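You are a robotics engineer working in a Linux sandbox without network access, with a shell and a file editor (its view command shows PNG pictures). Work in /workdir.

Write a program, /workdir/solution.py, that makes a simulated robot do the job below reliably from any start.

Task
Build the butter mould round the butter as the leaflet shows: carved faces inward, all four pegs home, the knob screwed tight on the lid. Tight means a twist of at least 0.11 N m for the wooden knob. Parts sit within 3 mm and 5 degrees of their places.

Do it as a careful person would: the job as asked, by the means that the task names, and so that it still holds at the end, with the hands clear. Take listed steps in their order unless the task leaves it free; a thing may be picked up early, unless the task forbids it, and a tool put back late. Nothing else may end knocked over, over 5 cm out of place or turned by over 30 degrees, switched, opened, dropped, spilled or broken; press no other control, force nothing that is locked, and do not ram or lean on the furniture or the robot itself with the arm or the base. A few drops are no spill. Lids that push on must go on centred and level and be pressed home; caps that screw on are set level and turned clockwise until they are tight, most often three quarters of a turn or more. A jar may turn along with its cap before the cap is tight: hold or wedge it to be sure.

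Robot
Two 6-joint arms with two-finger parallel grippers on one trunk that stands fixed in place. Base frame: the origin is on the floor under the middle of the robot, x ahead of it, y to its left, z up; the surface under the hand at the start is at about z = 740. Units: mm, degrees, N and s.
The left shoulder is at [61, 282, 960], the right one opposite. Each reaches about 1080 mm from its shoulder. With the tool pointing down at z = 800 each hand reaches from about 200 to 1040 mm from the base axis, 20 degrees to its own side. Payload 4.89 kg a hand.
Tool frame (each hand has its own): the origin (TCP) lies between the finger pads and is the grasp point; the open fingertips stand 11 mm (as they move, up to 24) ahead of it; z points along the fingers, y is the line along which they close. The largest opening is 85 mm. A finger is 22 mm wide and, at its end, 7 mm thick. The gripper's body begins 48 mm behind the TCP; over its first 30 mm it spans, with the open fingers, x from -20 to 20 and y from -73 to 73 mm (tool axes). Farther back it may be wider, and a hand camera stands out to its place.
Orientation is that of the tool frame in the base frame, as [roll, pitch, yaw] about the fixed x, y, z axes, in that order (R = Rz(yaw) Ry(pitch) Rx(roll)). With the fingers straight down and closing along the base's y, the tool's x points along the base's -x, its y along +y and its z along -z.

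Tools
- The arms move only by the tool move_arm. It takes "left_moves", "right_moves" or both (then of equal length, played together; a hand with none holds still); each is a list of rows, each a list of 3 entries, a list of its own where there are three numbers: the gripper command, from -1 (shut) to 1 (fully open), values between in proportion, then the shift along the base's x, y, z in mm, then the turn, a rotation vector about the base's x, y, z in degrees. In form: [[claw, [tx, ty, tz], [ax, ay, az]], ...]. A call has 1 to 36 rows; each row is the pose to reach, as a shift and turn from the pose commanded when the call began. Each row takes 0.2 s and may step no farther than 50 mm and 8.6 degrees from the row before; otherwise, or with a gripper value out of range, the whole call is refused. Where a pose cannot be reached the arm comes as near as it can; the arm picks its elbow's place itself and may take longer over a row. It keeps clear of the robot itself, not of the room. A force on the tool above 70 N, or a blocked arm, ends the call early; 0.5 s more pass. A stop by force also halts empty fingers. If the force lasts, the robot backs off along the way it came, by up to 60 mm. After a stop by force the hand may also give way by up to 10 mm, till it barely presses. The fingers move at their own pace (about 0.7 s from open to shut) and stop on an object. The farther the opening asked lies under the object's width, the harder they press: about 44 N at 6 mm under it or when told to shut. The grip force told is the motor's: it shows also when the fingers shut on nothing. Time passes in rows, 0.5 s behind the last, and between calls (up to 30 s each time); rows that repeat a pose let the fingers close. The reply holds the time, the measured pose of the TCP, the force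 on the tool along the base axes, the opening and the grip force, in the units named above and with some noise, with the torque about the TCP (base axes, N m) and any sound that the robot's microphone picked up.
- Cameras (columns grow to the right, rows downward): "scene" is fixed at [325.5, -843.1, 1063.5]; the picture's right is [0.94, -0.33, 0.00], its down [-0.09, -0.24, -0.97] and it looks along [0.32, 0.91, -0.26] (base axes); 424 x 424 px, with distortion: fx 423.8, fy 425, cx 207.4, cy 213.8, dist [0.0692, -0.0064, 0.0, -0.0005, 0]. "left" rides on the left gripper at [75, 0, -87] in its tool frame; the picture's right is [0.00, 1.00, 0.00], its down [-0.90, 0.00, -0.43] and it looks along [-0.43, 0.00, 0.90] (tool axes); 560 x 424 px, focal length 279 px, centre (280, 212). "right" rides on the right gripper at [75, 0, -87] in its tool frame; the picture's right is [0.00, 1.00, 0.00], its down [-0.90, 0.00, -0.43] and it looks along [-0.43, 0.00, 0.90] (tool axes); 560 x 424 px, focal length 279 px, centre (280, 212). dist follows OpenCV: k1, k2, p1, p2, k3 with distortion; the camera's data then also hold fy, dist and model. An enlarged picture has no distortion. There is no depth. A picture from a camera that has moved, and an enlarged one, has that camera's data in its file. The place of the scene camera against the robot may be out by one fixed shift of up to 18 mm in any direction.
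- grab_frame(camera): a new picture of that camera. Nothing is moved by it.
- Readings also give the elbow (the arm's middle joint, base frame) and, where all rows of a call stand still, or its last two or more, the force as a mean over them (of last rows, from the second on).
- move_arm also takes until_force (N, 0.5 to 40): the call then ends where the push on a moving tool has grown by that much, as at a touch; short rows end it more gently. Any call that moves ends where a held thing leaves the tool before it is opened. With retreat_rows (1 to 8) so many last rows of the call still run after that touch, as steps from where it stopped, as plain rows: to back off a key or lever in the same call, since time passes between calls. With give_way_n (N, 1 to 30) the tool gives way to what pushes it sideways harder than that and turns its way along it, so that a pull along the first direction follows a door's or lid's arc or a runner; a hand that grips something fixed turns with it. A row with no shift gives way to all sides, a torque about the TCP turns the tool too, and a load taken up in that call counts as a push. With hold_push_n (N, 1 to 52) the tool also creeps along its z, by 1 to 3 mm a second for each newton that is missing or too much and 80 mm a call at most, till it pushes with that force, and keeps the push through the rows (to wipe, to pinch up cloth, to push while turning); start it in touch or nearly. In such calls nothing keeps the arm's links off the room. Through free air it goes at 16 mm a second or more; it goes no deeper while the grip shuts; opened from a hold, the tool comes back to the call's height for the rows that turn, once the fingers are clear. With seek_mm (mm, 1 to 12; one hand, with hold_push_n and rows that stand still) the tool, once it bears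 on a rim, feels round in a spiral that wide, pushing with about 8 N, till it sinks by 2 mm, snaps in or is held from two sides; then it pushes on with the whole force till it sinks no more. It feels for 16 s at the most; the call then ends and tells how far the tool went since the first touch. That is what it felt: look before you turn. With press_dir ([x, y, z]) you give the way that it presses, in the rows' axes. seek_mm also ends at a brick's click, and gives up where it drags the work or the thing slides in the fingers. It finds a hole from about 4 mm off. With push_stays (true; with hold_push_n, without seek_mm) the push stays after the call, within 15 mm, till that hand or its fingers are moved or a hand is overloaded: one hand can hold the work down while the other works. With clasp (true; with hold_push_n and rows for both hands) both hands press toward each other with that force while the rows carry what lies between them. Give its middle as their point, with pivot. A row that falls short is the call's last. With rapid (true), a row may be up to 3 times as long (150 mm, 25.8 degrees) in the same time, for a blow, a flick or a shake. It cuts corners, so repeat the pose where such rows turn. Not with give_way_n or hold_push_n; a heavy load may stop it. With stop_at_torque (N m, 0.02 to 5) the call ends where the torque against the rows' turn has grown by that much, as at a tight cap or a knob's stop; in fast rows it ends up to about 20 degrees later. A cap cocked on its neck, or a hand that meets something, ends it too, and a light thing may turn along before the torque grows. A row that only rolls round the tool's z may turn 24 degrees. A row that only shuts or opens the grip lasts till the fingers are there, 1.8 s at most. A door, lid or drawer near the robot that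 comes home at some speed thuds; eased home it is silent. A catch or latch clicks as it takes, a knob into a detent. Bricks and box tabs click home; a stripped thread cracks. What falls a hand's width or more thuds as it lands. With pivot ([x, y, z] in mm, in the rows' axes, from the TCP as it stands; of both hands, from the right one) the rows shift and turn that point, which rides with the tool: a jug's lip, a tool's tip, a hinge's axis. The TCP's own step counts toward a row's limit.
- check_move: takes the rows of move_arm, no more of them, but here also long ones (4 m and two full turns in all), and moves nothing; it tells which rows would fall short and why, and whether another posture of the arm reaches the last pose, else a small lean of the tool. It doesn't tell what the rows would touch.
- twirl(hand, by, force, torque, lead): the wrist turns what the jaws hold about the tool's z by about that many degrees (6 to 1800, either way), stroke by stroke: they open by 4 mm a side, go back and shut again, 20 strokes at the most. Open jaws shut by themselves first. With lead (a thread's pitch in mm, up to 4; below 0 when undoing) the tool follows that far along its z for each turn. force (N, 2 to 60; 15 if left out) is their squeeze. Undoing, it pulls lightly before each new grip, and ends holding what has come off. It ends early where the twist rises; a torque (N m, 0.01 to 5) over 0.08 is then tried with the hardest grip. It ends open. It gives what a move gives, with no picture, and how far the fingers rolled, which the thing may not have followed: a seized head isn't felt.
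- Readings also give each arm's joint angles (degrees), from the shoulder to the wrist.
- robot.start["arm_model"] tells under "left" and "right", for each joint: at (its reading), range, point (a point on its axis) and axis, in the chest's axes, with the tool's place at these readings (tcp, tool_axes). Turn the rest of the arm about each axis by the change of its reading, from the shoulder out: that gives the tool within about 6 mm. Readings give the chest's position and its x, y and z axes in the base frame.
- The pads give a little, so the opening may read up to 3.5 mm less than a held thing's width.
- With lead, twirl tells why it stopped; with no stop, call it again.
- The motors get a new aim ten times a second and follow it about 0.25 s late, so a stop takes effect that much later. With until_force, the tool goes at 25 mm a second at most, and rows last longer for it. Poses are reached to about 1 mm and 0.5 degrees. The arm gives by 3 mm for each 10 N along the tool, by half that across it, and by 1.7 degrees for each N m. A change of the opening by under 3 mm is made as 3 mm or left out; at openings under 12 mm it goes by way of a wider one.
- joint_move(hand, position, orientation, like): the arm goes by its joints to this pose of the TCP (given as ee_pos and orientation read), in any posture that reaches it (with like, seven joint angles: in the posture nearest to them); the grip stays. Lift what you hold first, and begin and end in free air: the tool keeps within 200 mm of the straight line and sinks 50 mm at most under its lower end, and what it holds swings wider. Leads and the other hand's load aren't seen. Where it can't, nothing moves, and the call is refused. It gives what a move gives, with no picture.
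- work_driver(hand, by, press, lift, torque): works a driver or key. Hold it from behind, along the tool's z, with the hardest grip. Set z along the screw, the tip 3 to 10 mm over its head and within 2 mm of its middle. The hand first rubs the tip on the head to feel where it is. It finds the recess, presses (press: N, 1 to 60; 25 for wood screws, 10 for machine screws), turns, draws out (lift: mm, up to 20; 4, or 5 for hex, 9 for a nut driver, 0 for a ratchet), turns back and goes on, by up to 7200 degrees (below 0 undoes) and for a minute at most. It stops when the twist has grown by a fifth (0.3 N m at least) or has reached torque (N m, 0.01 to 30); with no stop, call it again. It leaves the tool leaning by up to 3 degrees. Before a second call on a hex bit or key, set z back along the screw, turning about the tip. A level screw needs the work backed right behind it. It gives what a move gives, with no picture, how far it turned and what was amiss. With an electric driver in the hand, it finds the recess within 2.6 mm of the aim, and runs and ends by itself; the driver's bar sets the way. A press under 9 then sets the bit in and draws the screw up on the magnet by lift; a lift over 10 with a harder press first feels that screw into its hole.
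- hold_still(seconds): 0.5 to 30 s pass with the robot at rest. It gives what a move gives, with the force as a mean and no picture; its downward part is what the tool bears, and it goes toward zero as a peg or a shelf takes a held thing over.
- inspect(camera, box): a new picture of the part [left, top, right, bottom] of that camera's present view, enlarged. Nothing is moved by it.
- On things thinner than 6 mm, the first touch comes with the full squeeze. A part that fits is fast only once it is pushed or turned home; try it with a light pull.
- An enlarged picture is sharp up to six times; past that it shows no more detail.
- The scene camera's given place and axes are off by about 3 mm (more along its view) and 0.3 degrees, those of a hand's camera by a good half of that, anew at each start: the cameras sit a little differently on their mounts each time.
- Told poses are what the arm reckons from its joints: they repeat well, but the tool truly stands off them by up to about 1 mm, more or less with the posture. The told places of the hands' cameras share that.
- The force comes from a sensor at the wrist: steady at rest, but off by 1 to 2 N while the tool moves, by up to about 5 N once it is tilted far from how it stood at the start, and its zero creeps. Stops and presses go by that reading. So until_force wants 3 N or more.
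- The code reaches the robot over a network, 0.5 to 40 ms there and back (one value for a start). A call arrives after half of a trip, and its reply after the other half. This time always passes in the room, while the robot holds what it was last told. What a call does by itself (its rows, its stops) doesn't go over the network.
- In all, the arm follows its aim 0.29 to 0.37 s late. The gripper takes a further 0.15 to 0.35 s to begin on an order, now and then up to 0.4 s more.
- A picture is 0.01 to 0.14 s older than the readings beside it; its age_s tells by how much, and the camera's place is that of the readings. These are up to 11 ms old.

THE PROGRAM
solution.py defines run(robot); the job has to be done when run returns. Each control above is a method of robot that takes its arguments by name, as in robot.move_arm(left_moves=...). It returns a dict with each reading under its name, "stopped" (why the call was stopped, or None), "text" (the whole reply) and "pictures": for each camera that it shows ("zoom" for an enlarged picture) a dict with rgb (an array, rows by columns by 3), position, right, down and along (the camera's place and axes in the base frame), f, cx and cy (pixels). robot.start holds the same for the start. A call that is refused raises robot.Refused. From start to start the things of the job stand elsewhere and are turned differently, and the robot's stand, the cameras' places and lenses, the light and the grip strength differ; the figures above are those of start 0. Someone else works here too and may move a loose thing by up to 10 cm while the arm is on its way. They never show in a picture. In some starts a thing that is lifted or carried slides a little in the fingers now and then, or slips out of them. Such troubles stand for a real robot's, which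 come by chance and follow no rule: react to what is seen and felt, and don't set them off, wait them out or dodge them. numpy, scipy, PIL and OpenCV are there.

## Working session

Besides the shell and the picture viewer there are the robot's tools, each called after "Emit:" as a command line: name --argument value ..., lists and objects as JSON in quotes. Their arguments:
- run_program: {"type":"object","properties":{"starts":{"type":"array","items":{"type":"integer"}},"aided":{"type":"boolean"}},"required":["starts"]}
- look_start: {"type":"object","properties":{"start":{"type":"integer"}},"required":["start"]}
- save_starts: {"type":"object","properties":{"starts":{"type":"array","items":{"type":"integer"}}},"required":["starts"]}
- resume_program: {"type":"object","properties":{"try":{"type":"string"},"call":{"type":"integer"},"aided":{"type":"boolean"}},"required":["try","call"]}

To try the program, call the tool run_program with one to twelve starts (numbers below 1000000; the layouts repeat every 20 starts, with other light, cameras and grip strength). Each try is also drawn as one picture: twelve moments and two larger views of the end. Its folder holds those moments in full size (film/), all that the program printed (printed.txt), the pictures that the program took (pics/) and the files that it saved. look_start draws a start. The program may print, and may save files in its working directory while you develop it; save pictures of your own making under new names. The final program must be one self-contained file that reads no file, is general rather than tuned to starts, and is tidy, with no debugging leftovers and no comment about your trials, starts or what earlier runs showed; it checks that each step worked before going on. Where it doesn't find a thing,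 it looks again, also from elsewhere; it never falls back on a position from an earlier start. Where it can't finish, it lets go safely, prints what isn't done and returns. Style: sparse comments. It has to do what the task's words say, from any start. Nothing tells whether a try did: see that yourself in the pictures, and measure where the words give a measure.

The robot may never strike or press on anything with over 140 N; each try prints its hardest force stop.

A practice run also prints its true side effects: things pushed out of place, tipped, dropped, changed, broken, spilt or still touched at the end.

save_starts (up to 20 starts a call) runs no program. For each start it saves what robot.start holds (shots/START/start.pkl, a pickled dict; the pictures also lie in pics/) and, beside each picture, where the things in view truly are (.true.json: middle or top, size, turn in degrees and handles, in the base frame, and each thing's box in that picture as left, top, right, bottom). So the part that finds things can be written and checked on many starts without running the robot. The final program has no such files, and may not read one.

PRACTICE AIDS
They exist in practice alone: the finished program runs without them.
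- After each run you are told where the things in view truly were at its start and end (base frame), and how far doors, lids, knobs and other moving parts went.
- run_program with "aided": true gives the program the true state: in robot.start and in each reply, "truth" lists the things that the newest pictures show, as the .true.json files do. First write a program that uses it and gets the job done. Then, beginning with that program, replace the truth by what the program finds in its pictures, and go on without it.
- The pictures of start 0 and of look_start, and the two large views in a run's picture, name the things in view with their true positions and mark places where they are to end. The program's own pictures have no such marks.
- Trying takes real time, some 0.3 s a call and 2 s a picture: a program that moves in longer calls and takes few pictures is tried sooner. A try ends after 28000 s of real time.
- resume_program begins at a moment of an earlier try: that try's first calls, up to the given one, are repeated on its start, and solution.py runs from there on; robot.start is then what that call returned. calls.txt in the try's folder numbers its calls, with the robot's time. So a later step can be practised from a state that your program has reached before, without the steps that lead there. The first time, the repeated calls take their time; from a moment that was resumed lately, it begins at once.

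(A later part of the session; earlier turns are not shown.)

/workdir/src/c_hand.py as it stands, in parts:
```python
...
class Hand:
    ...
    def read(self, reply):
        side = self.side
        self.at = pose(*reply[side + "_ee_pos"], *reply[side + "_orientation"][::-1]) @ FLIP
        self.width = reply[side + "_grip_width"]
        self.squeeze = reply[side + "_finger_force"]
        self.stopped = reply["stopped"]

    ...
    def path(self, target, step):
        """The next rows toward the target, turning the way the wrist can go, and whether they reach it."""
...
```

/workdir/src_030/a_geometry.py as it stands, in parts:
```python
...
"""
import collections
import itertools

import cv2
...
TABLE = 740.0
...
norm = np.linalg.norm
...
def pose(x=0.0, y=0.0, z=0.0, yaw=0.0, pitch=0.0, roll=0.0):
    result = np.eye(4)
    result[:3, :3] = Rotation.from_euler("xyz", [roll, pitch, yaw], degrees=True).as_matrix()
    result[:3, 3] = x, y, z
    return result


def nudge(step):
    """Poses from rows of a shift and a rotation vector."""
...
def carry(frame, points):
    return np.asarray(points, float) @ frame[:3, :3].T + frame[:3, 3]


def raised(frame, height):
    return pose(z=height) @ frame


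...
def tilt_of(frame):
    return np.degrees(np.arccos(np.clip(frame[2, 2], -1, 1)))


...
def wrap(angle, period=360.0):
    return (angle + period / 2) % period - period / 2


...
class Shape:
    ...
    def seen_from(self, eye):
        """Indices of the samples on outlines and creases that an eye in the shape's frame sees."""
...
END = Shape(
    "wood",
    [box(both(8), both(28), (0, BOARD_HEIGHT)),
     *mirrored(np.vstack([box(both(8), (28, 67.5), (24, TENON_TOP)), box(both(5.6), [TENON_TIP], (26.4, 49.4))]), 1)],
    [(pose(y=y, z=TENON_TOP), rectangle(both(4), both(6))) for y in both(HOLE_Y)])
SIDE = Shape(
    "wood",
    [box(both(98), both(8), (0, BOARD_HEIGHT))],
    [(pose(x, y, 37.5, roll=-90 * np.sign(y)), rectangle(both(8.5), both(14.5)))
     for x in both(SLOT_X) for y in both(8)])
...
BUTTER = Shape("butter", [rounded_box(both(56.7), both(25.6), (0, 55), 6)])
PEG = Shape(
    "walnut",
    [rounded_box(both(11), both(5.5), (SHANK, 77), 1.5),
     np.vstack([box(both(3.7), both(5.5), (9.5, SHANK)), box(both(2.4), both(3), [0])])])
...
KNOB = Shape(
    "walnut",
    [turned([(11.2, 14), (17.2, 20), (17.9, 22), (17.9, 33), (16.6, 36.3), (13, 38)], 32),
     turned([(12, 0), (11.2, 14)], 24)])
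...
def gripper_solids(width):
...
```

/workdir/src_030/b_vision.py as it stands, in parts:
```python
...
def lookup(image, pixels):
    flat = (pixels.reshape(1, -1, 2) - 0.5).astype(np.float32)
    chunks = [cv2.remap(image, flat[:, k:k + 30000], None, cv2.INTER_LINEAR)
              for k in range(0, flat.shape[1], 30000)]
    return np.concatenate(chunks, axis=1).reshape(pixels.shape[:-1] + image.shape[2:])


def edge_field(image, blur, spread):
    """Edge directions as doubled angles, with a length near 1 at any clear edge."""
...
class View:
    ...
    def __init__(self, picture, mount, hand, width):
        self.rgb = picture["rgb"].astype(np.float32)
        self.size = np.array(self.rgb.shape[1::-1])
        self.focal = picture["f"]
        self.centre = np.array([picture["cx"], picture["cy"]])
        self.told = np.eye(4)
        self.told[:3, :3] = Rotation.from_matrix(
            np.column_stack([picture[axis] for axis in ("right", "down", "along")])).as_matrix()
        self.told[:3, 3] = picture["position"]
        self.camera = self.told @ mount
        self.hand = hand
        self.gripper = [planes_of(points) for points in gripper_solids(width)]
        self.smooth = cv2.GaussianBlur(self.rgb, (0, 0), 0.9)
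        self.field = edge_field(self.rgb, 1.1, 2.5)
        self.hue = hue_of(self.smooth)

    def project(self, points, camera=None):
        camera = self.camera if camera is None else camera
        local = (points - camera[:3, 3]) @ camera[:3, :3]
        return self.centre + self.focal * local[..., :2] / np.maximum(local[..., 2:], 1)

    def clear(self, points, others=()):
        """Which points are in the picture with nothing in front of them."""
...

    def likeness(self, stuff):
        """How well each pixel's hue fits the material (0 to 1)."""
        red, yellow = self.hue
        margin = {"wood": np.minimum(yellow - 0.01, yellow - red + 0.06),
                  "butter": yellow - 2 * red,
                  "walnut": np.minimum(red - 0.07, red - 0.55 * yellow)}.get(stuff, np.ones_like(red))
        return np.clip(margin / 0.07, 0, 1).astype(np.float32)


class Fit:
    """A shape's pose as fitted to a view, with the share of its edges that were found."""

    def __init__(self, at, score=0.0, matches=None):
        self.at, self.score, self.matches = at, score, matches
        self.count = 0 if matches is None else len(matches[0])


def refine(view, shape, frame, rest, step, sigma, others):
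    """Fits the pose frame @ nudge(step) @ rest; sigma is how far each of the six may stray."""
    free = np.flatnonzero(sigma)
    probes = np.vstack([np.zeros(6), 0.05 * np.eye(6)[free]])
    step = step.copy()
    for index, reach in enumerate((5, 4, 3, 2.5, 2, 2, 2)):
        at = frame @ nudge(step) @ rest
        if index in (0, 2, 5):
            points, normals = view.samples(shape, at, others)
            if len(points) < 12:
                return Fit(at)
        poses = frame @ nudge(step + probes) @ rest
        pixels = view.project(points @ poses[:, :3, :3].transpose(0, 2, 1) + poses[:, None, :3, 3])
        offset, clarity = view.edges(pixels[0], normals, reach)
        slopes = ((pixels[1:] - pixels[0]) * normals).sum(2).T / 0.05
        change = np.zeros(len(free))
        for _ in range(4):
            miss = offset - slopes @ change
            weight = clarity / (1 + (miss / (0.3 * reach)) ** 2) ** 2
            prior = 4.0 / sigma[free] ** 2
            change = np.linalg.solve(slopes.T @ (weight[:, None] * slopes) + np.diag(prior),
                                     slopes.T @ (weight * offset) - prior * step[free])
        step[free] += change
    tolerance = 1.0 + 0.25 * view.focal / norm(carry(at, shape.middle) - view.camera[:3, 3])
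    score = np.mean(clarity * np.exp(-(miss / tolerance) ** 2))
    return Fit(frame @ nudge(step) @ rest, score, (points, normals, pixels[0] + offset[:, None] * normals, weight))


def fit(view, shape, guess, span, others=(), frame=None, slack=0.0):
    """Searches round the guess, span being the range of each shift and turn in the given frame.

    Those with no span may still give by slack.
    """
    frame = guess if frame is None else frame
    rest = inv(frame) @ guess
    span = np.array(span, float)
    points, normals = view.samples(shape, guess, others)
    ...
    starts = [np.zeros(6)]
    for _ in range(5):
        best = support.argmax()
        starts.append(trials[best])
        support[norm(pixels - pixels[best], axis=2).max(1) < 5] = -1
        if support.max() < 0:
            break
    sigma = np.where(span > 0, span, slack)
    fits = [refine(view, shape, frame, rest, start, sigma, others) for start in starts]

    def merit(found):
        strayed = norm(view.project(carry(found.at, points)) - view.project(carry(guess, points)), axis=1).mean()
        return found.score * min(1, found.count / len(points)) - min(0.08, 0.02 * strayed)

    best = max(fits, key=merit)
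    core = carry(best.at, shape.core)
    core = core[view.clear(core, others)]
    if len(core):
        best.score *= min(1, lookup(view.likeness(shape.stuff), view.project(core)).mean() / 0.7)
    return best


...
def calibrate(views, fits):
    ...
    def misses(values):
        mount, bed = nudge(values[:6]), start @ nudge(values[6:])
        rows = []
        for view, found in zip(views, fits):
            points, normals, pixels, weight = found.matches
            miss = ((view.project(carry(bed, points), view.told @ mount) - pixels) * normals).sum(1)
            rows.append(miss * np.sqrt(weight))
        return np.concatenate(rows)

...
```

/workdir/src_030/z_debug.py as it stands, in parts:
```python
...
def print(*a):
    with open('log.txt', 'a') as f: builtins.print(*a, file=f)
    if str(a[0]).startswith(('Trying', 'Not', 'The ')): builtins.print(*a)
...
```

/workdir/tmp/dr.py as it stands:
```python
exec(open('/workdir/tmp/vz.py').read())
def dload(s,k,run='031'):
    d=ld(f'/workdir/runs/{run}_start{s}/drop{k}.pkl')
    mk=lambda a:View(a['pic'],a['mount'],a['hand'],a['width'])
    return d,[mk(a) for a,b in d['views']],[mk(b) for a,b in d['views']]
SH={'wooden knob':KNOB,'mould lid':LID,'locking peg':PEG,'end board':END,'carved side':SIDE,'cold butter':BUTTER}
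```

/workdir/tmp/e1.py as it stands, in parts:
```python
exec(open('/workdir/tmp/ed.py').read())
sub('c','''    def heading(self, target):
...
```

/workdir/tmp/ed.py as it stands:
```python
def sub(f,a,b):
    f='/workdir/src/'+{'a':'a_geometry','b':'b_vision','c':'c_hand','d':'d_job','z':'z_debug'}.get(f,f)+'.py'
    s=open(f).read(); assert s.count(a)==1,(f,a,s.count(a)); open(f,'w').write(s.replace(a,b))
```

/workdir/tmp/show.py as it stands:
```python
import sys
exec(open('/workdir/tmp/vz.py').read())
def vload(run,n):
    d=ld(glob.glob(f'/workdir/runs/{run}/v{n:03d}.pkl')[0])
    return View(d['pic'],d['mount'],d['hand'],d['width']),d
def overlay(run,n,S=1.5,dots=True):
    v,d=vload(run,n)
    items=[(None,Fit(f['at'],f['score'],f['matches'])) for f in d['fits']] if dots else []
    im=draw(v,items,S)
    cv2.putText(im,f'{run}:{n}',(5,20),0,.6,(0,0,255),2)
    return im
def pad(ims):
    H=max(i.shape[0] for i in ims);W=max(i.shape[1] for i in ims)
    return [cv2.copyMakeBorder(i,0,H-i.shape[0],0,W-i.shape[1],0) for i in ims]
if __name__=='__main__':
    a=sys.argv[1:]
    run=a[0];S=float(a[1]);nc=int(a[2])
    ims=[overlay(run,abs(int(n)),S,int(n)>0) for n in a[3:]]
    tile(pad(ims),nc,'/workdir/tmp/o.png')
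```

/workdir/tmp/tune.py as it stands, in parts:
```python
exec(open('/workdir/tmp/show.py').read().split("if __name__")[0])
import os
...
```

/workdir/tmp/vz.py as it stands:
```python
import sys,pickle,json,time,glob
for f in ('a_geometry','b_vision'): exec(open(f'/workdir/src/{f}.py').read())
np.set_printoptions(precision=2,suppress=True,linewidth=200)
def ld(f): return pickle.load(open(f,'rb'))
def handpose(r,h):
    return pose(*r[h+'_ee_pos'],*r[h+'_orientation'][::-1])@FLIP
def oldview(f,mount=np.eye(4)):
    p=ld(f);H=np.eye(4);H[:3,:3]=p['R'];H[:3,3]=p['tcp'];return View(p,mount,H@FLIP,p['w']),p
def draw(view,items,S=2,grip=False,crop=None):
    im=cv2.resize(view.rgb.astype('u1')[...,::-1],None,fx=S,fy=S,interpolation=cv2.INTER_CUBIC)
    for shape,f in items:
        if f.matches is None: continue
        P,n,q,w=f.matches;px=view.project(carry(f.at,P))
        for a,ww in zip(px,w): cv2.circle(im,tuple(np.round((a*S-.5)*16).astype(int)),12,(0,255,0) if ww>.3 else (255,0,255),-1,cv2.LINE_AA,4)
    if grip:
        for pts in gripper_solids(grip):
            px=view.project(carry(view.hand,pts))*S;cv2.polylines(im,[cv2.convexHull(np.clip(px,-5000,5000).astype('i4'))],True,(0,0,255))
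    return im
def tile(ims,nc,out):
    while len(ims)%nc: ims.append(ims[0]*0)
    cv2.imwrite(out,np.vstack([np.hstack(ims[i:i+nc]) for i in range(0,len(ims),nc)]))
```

View /workdir/tmp/o.png

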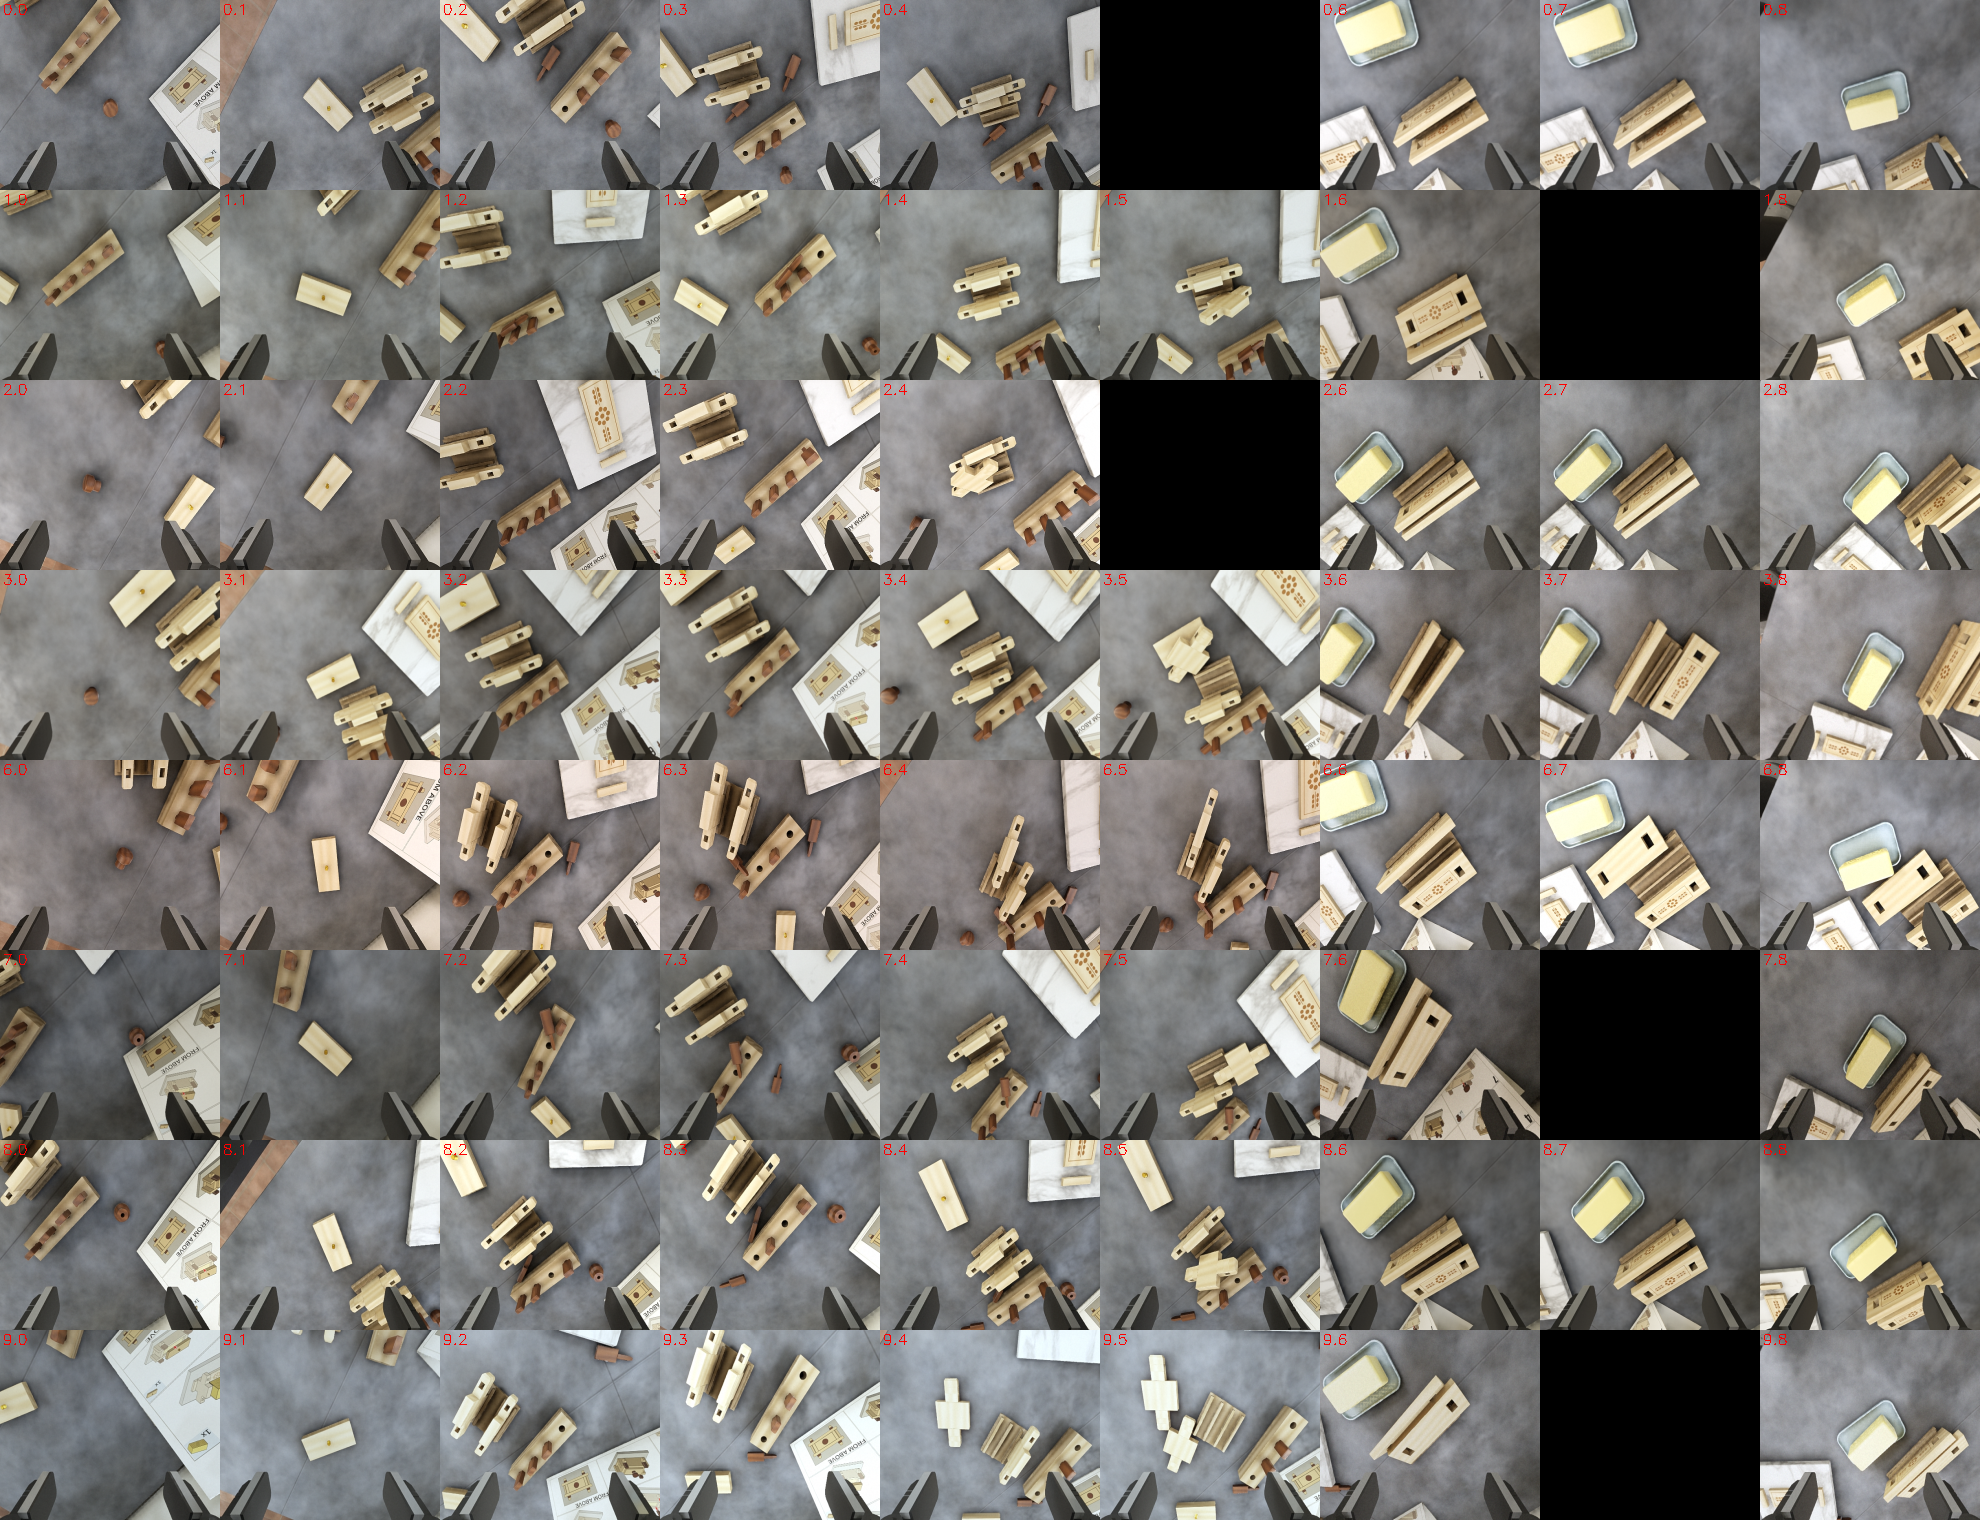

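```bash
cd /workdir; cat > tmp/e2.py <<'E'
exec(open('/workdir/tmp/ed.py').read())
s=open('/workdir/src/b_vision.py').read()
a=s.index('class Fit:'); b=s.index('def fit(view')
s=s[:a]+'''class Fit:
    """A shape's pose as fitted to views, with the share of its edges that were found."""

    def __init__(self, at, score=0.0, matches=()):
        self.at, self.score, self.matches = at, score, matches
        self.count = sum(len(match[0]) for match in matches)


def refine(views, shape, frame, rest, step, sigma, others):
    """Fits the pose frame @ nudge(step) @ rest; sigma is how far each of the six may stray."""
    free = np.flatnonzero(sigma)
    probes = np.vstack([np.zeros(6), 0.05 * np.eye(6)[free]])
    prior = 4.0 / sigma[free] ** 2
    step = step.copy()
    for index, reach in enumerate((5, 4, 3, 2.5, 2, 2, 2)):
        at = frame @ nudge(step) @ rest
        if index in (0, 2, 5):
            samples = [(view, *view.samples(shape, at, others)) for view in views]
            samples = [sample for sample in samples if len(sample[1]) >= 12]
            if not samples:
                return Fit(at)
        poses, rows = frame @ nudge(step + probes) @ rest, []
        for view, points, normals in samples:
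            pixels = view.project(carry_all(poses, points))
            offset, clarity = view.edges(pixels[0], normals, reach)
            tolerance = 1.0 + 0.25 * view.focal / norm(carry(at, shape.middle) - view.camera[:3, 3])
            rows.append((offset, clarity, ((pixels[1:] - pixels[0]) * normals).sum(2).T / 0.05,
                         pixels[0] + offset[:, None] * normals, np.full(len(points), tolerance)))
        offset, clarity, slopes, edges, tolerance = map(np.concatenate, zip(*rows))
        change = np.zeros(len(free))
        for _ in range(4):
            miss = offset - slopes @ change
            weight = clarity / (1 + (miss / (0.3 * reach)) ** 2) ** 2
            change = np.linalg.solve(slopes.T @ (weight[:, None] * slopes) + np.diag(prior),
                                     slopes.T @ (weight * offset) - prior * step[free])
        step[free] += change
    _, points, normals = zip(*samples)
    cuts = np.cumsum([len(part) for part in points])[:-1]
    return Fit(frame @ nudge(step) @ rest, np.mean(clarity * np.exp(-(miss / tolerance) ** 2)),
               list(zip(points, normals, np.split(edges, cuts), np.split(weight, cuts))))


def colour_match(views, shape, at, others):
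    """How well the inside of the shape's outline has its material's colour (0 to 1)."""
    core = carry(at, shape.core)
    values = np.concatenate([lookup(view.likeness(shape.stuff), view.project(core))[view.clear(core, others)]
                             for view in views])
    return min(1, values.mean() / 0.7) if len(values) else 1


'''+s[b:]
s=s.replace('''    pixels = view.project(points @ poses[:, :3, :3].transpose(0, 2, 1) + poses[:, None, :3, 3])
    support''','''    pixels = view.project(carry_all(poses, points))
    support''')
s=s.replace('refine(view, shape, frame, rest, start','refine([view], shape, frame, rest, start')
s=s.replace('''    core = carry(best.at, shape.core)
    core = core[view.clear(core, others)]
    if len(core):
        best.score *= min(1, lookup(view.likeness(shape.stuff), view.project(core)).mean() / 0.7)
    return best
''','''    best.score *= colour_match([view], shape, best.at, others)
    return best
''')
s=s.replace('points, normals, pixels, weight = found.matches','points, normals, pixels, weight = found.matches[0]')
open('/workdir/src/b_vision.py','w').write(s)
sub('a','''def raised(frame''','''def carry_all(frames, points):
    return points @ frames[:, :3, :3].transpose(0, 2, 1) + frames[:, None, :3, 3]


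def raised(frame''')
E
python3 tmp/e2.py
python3 - <<'E'
s=open('/workdir/tmp/vz.py').read()
s=s.replace("""        if f.matches is None: continue
        P,n,q,w=f.matches;px""","""        if not f.matches: continue
        P,n,q,w=f.matches if isinstance(f.matches,tuple) else f.matches[0];px""")
open('/workdir/tmp/vz.py','w').write(s)
s=open('/workdir/tmp/show.py').read()
s=s.replace("Fit(f['at'],f['score'],f['matches'])","Fit(f['at'],f['score'],[f['matches']] if isinstance(f['matches'],tuple) and f['matches'] else f['matches'] or ())")
open('/workdir/tmp/show.py','w').write(s)
E
python3 - <<'E'
exec(open('/workdir/tmp/dr.py').read())
ims=[]
for s,k in ((0,3),(1,6),(6,3),(7,0),(9,5),(2,8)):
    d,W,Z=dload(s,k); v=W[1]
    red,yellow=v.hue
    b=v.smooth.mean(2)
    ims.append(v.rgb[...,::-1].astype('u1'))
    ims.append(np.dstack([v.likeness('walnut'),v.likeness('wood'),v.likeness('butter')]).__mul__(255).astype('u1'))
    neutral=np.hypot(red,yellow)<0.1
    lv=np.median(b[neutral&(b>45)])
    ims.append(np.dstack([np.clip(b/lv*100,0,255),np.clip(128+red*600,0,255),np.clip(128+yellow*600,0,255)]).astype('u1'))
    print(lv,np.percentile(b[neutral],[5,25,50,75,90,95]))
tile(ims,3,'/workdir/tmp/o.png')
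im=cv2.imread('/workdir/tmp/o.png');cv2.imwrite('/workdir/tmp/o.png',cv2.resize(im,None,fx=.75,fy=.75,interpolation=cv2.INTER_AREA))
E
```

```text
103.205284 [ 33.38  79.34  99.66 116.37 203.11 212.11]
81.777245 [ 33.35  69.08  79.66 102.69 184.98 197.08]
94.68822 [ 48.44  77.15  93.29 109.69 186.85 203.2 ]
96.46273 [ 54.25  77.9   95.45 113.33 207.16 209.08]
117.86202 [ 41.32  97.21 115.37 135.94 156.38 203.68]
107.836174 [ 50.81  86.4  106.11 121.57 144.8  210.73]
```

View /workdir/tmp/o.png

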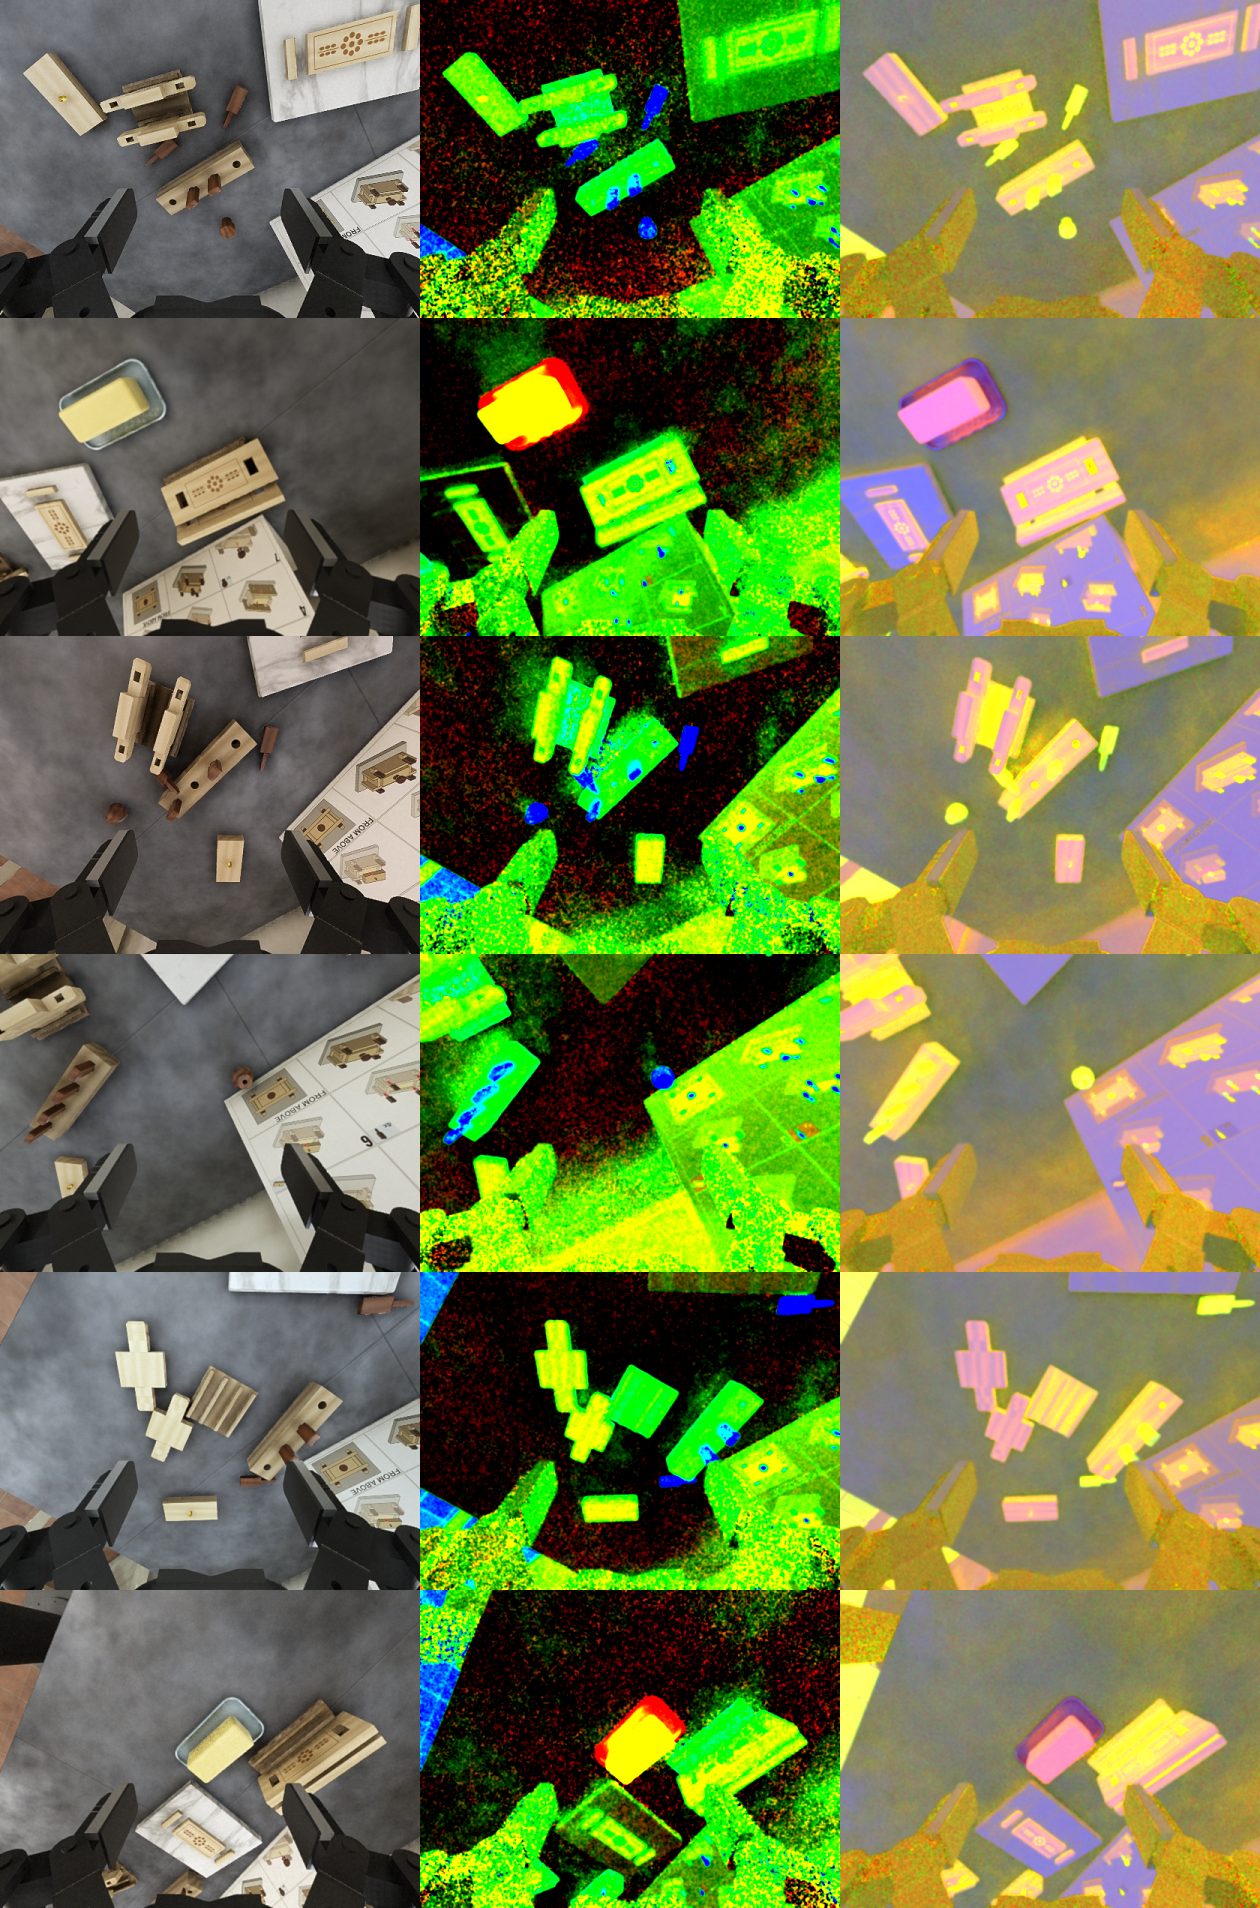

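```bash
cd /workdir; cat > tmp/srch.py <<'E'
class Tracer:
    """Rough and quick scores for many poses of a shape in one view."""

    BINS = 12

    def __init__(self, view, shape):
        self.view, self.shape = view, shape
        field = edge_field(view.rgb, 0.9, 0.6)
        angle = np.arctan2(field[..., 1], field[..., 0]) / (2 * np.pi) * self.BINS
        colour = view.likeness(shape.stuff) * ~view.bare
        grey = cv2.GaussianBlur(view.rgb, (0, 0), 0.9).astype(np.uint8)
        edges = (cv2.Canny(grey, 14, 28, L2gradient=True) > 0) & (norm(field, axis=2) > 0.35)
        edges &= cv2.dilate(colour, np.ones((5, 5))) > 0.6
        self.distance = np.array([
            cv2.distanceTransform((~(edges & (np.abs(wrap(angle - k, self.BINS)) < 1.1))).astype(np.uint8),
                                  cv2.DIST_L2, 5) for k in range(self.BINS)])
        self.colour = cv2.blur(colour, (3, 3))

    def score(self, poses, outlines, blur):
        view = self.view
        directions, table = outlines
        eye = np.einsum("nij,ni->nj", poses[:, :3, :3], view.camera[:3, 3] - poses[:, :3, 3]) - self.shape.middle
        points = table[(eye @ directions.T).argmax(1)]
        pixels = view.project(carry_all(poses, points))
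        starts, ends, inner = np.split(pixels, 3, axis=1)
        run = ends - starts
        bins = np.round(np.arctan2(run[..., 0], -run[..., 1]) / np.pi * self.BINS).astype(int) % self.BINS

        def cells(pixels):
            return tuple(np.clip(pixels[..., axis], 0, view.size[axis] - 1).astype(int) for axis in (1, 0))

        cell = cells(starts)
        edge = np.where(view.blind[cell], 0.4, 1 / (1 + (self.distance[(bins, *cell)] / blur) ** 2))
        cell = cells(inner)
        return edge.mean(1) * np.where(view.blind[cell], 0.8, self.colour[cell]).mean(1)


def outlines_of(shape, rng, count=40):
    directions = rng.normal(size=(400, 3))
    directions /= norm(directions, axis=1, keepdims=True)
    table = []
    for direction in directions:
        index = shape.seen_from(shape.middle + 350 * direction)
        weight = norm(np.cross(shape.along[index], direction), axis=1) + 1e-3
        index = index[np.searchsorted(np.cumsum(weight), (np.arange(count) + 0.5) * weight.sum() / count)]
        inner = shape.core[rng.integers(len(shape.core), size=count)]
        table.append(np.vstack([shape.points[index], shape.points[index] + shape.along[index], inner]))
    return directions, np.array(table)


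def search(views, shape, centre, radius, others=(), N=30000, seed=0):
    """Fits of a shape that lies in any way near the centre."""
    rng = np.random.default_rng(seed)
    tracers, outlines = [Tracer(view, shape) for view in views], outlines_of(shape, rng)
    spots = np.column_stack([centre[:2] + rng.normal(0, radius / 2, (400000, 2)), TABLE + 4 + np.abs(rng.normal(0, 50, 400000))])
    seen = np.array([lookup(1.0 - tracer.view.blind.astype(np.float32), tracer.view.project(spots)) for tracer in tracers])
    coloured = np.array([lookup(tracer.colour, tracer.view.project(spots)) for tracer in tracers])
    spots = spots[(seen.sum(0) > 1.5) & ((seen * coloured).sum(0) > 0.7 * seen.sum(0))]
    if not len(spots):
        return []
    to_middle = pose(*-shape.middle)
    size = norm(shape.bounds - shape.middle, axis=1).max()
    hull = shape.corners[ConvexHull(shape.corners).vertices] - shape.middle
    hull = hull[::len(hull) // 40 + 1]
    poses = np.tile(np.eye(4), (4 * N, 1, 1))
    poses[:, :3, :3] = Rotation.random(4 * N, rng).as_matrix()
    poses[:, :3, 3] = spots[rng.integers(len(spots), size=4 * N)]
    lowest = (poses[:, 2, :3] @ hull.T).min(1) + poses[:, 2, 3]
    poses = poses[lowest > TABLE - 8][:N]
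    for keep, stride, blur in ((1200, 10, 6), (800, 8, 5), (600, 6, 4), (400, 5, 3.5), (300, 4, 3), (250, 3, 2.5), (200, 2.5, 2), (150, 2, 2), (100, 1.5, 1.5), (100, 1, 1.5)):
        scores = np.concatenate([np.mean([tracer.score(batch @ to_middle, outlines, blur) for tracer in tracers], axis=0)
                                 for batch in np.array_split(poses, len(poses) // 2000 + 1)])
        scores -= 0.02 * np.maximum(TABLE - 2 - (poses[:, 2, :3] @ hull.T).min(1) - poses[:, 2, 3], 0)
        order = np.argsort(-scores)
        cell = np.round(np.column_stack([poses[order, :3, 3] / (size / 5 + 4), 2.5 * poses[order, 2, :3]]))
        poses = best = poses[order[np.sort(np.unique(cell, axis=0, return_index=True)[1])[:keep]]]
        steps = rng.normal(size=(10 * keep, 6)) * (rng.random((10 * keep, 6)) < 0.5) * stride
        steps[:, 3:] *= np.minimum(57 / np.sqrt((shape.bounds[7] - shape.middle) ** 2 @ (1 - np.eye(3))), 3)
        poses = np.concatenate([poses, poses[np.arange(10 * keep) % len(poses)] @ nudge(steps)])
    fits, tried = [], []
    for at in best:
        if sum(norm(at[:3, 3] - other[:3, 3]) < 15 for other in tried) < 3 and len(tried) < 16:
            tried.append(at)
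            found = refine(views, shape, at, to_middle, np.zeros(6), np.full(6, 6.0), others)
            found.score *= colour_match(views, shape, found.at, others)
            fits.append(found)
    fits.sort(key=lambda found: -found.score)
    mid = lambda f: carry(f.at, shape.middle)
    return [found for k, found in enumerate(fits) if all(norm(mid(found) - mid(other)) > 14 for other in fits[:k])]
E
cat > tmp/e3.py <<'E'
exec(open('/workdir/tmp/ed.py').read())
sub('b','''    def likeness(self, stuff):''','''    @functools.cached_property
    def blind(self):
        """The pixels at the picture's border or behind the gripper."""
        mask = np.ones(self.size[::-1], np.uint8)
        mask[2:-2, 2:-2] = 0
        for points in gripper_solids(self.width):
            pixels = np.clip(self.project(carry(self.hand, points)), -5000, 5000)
            cv2.fillConvexPoly(mask, cv2.convexHull(pixels.astype(np.int32)), 1)
        return cv2.dilate(mask, np.ones((5, 5))) > 0

    @functools.cached_property
    def bare(self):
        """The pixels that show the bare table: grey and not bright."""
        light = self.smooth.mean(2)
        grey = ~self.blind & (cv2.blur(np.hypot(*self.hue), (3, 3)) < 0.13)
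        table = grey & (light < 1.65 * np.percentile(light[grey], 35))
        return cv2.morphologyEx(table.astype(np.uint8), cv2.MORPH_OPEN, np.ones((5, 5))) > 0

    def likeness(self, stuff):''')
sub('b','''        self.hand = hand
''','''        self.hand, self.width = hand, width
''')
sub('a','import collections\n','import collections\nimport functools\n')
E
python3 tmp/e3.py
cat > tmp/ts.py <<'E'
import os; os.environ['OPENBLAS_NUM_THREADS']='1'
exec(open('/workdir/tmp/dr.py').read())
cv2.setNumThreads(1)
if os.path.exists('/workdir/tmp/srch.py'): exec(open('/workdir/tmp/srch.py').read())
def one(sk):
    s,k=sk
    try: d,W,Z=dload(s,k)
    except Exception: return None
    sh=SH[d['name']]; t0=time.time()
    R=260 if sh in (KNOB,PEG) else 130
    fs=search(W,sh,d['held'][:3,3],R)
    tt=[t for t in d['truth'] if t['name']==d['name']]
    o=[];used=set()
    for t in tt:
        c=np.array(t['centre']); m=[(norm(carry(f.at,sh.middle)-c),i) for i,f in enumerate(fs)]
        if m and min(m)[0]<7:
            i=min(m)[1]; used.add(i); tl=tilt_of(fs[i].at)
            e=min(abs(tl-t['tilt']),abs(180-tl-t['tilt'])) if sh in (END,SIDE,BUTTER) else abs(tl-t['tilt'])
            o.append('T%d:%.2f e%.1f/%.0f'%(t['tilt'],fs[i].score,min(m)[0],e))
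        else: o.append('T%d:MISS@%d'%(t['tilt'],norm(c[:2]-d['held'][:2,3])))
    fp=['%.2f'%f.score for i,f in enumerate(fs) if i not in used][:2]
    pickle.dump([(f.at,f.score) for f in fs],open(f'/workdir/tmp/res_{s}_{k}.pkl','wb'))
    return '%d.%d %s %.0fs | %s | false %s'%(s,k,d['name'].split()[-1],time.time()-t0,' '.join(o),' '.join(fp))
if __name__=='__main__':
    from multiprocessing import Pool
    ks=[int(c) for c in sys.argv[1]]; ss=[int(c) for c in (sys.argv[2] if len(sys.argv)>2 else '01236789')]
    with Pool(2) as p:
        for r in p.imap(one,[(s,k) for k in ks for s in ss]):
            if r: print(r,flush=True)
E
timeout 560 python3 tmp/ts.py 0356
```

```text
0.0 knob 5s | T0:0.82 e0.9/0 | false 
1.0 knob 5s | T180:0.81 e1.1/1 | false 
2.0 knob 5s | T74:0.82 e1.5/0 | false 
3.0 knob 5s | T0:0.82 e0.2/2 | false 
6.0 knob 5s | T73:0.85 e0.5/0 | false 
7.0 knob 5s | T180:0.83 e1.3/1 | false 
8.0 knob 6s | T180:0.83 e0.9/1 | false 
9.0 knob 5s | T74:0.64 e1.1/2 | false 
0.3 peg 5s | T90:0.77 e0.9/1 T0:MISS@51 T0:MISS@83 T90:0.83 e0.4/1 | false 
1.3 peg 5s | T90:0.76 e1.1/1 T0:0.70 e1.3/1 T0:MISS@46 T0:MISS@2 | false 0.55
2.3 peg 6s | T0:0.83 e0.8/0 T0:0.70 e0.9/1 T0:0.71 e1.1/0 T0:0.70 e1.0/1 | false 0.60 0.59
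3.3 peg 6s | T0:0.64 e2.0/1 T0:0.67 e1.6/1 T90:0.59 e6.7/8 T0:0.60 e1.6/3 | false 0.56 0.56
6.3 peg 6s | T90:0.74 e1.6/1 T0:MISS@43 T136:0.75 e0.8/1 T0:0.66 e1.2/0 | false 
7.3 peg 6s | T90:0.84 e0.7/1 T90:0.75 e0.5/1 T0:MISS@129 T0:MISS@174 | false 
8.3 peg 6s | T0:0.74 e0.7/1 T90:0.72 e0.7/0 T0:0.68 e1.2/1 T90:0.85 e0.9/1 | false 
9.3 peg 6s | T90:0.70 e3.5/2 T0:MISS@90 T0:0.69 e0.6/1 T90:0.78 e0.8/1 | false 
1.5 board 6s | T0:0.87 e1.0/0 T40:0.83 e0.9/0 | false 0.42
3.5 board 6s | T65:0.78 e1.1/1 T0:0.84 e1.1/0 | false 
6.5 board 6s | T11:0.90 e0.2/0 T0:0.87 e1.1/0 | false 0.50 0.49
7.5 board 4s | T76:0.81 e0.9/1 T0:0.87 e1.0/0 | false 0.44 0.43
8.5 board 6s | T0:0.87 e1.1/0 T37:0.85 e0.4/1 | false 
9.5 board 7s | T90:0.77 e0.8/1 T95:0.89 e0.8/0 | false 0.48 0.43
0.6 side 7s | T0:0.77 e1.6/0 T0:0.78 e1.2/0 | false 0.49 0.41
1.6 side 6s | T56:0.83 e1.0/1 T17:0.61 e4.3/8 | false 0.46
2.6 side 6s | T0:0.70 e2.8/3 T0:0.69 e1.8/2 | false 0.51 0.50
3.6 side 6s | T0:0.73 e1.1/0 T0:0.55 e4.7/8 | false 0.50 0.49
6.6 side 7s | T0:0.77 e1.5/2 T107:0.93 e1.2/0 | false 0.61 0.56
7.6 side 6s | T17:0.61 e3.1/5 T56:0.87 e1.5/1 | false 0.41 0.39
8.6 side 6s | T0:0.80 e1.1/0 T111:0.87 e0.9/0 | false 0.54 0.52
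9.6 side 6s | T16:0.60 e3.2/5 T56:0.87 e0.8/0 | false 0.52 0.51
```

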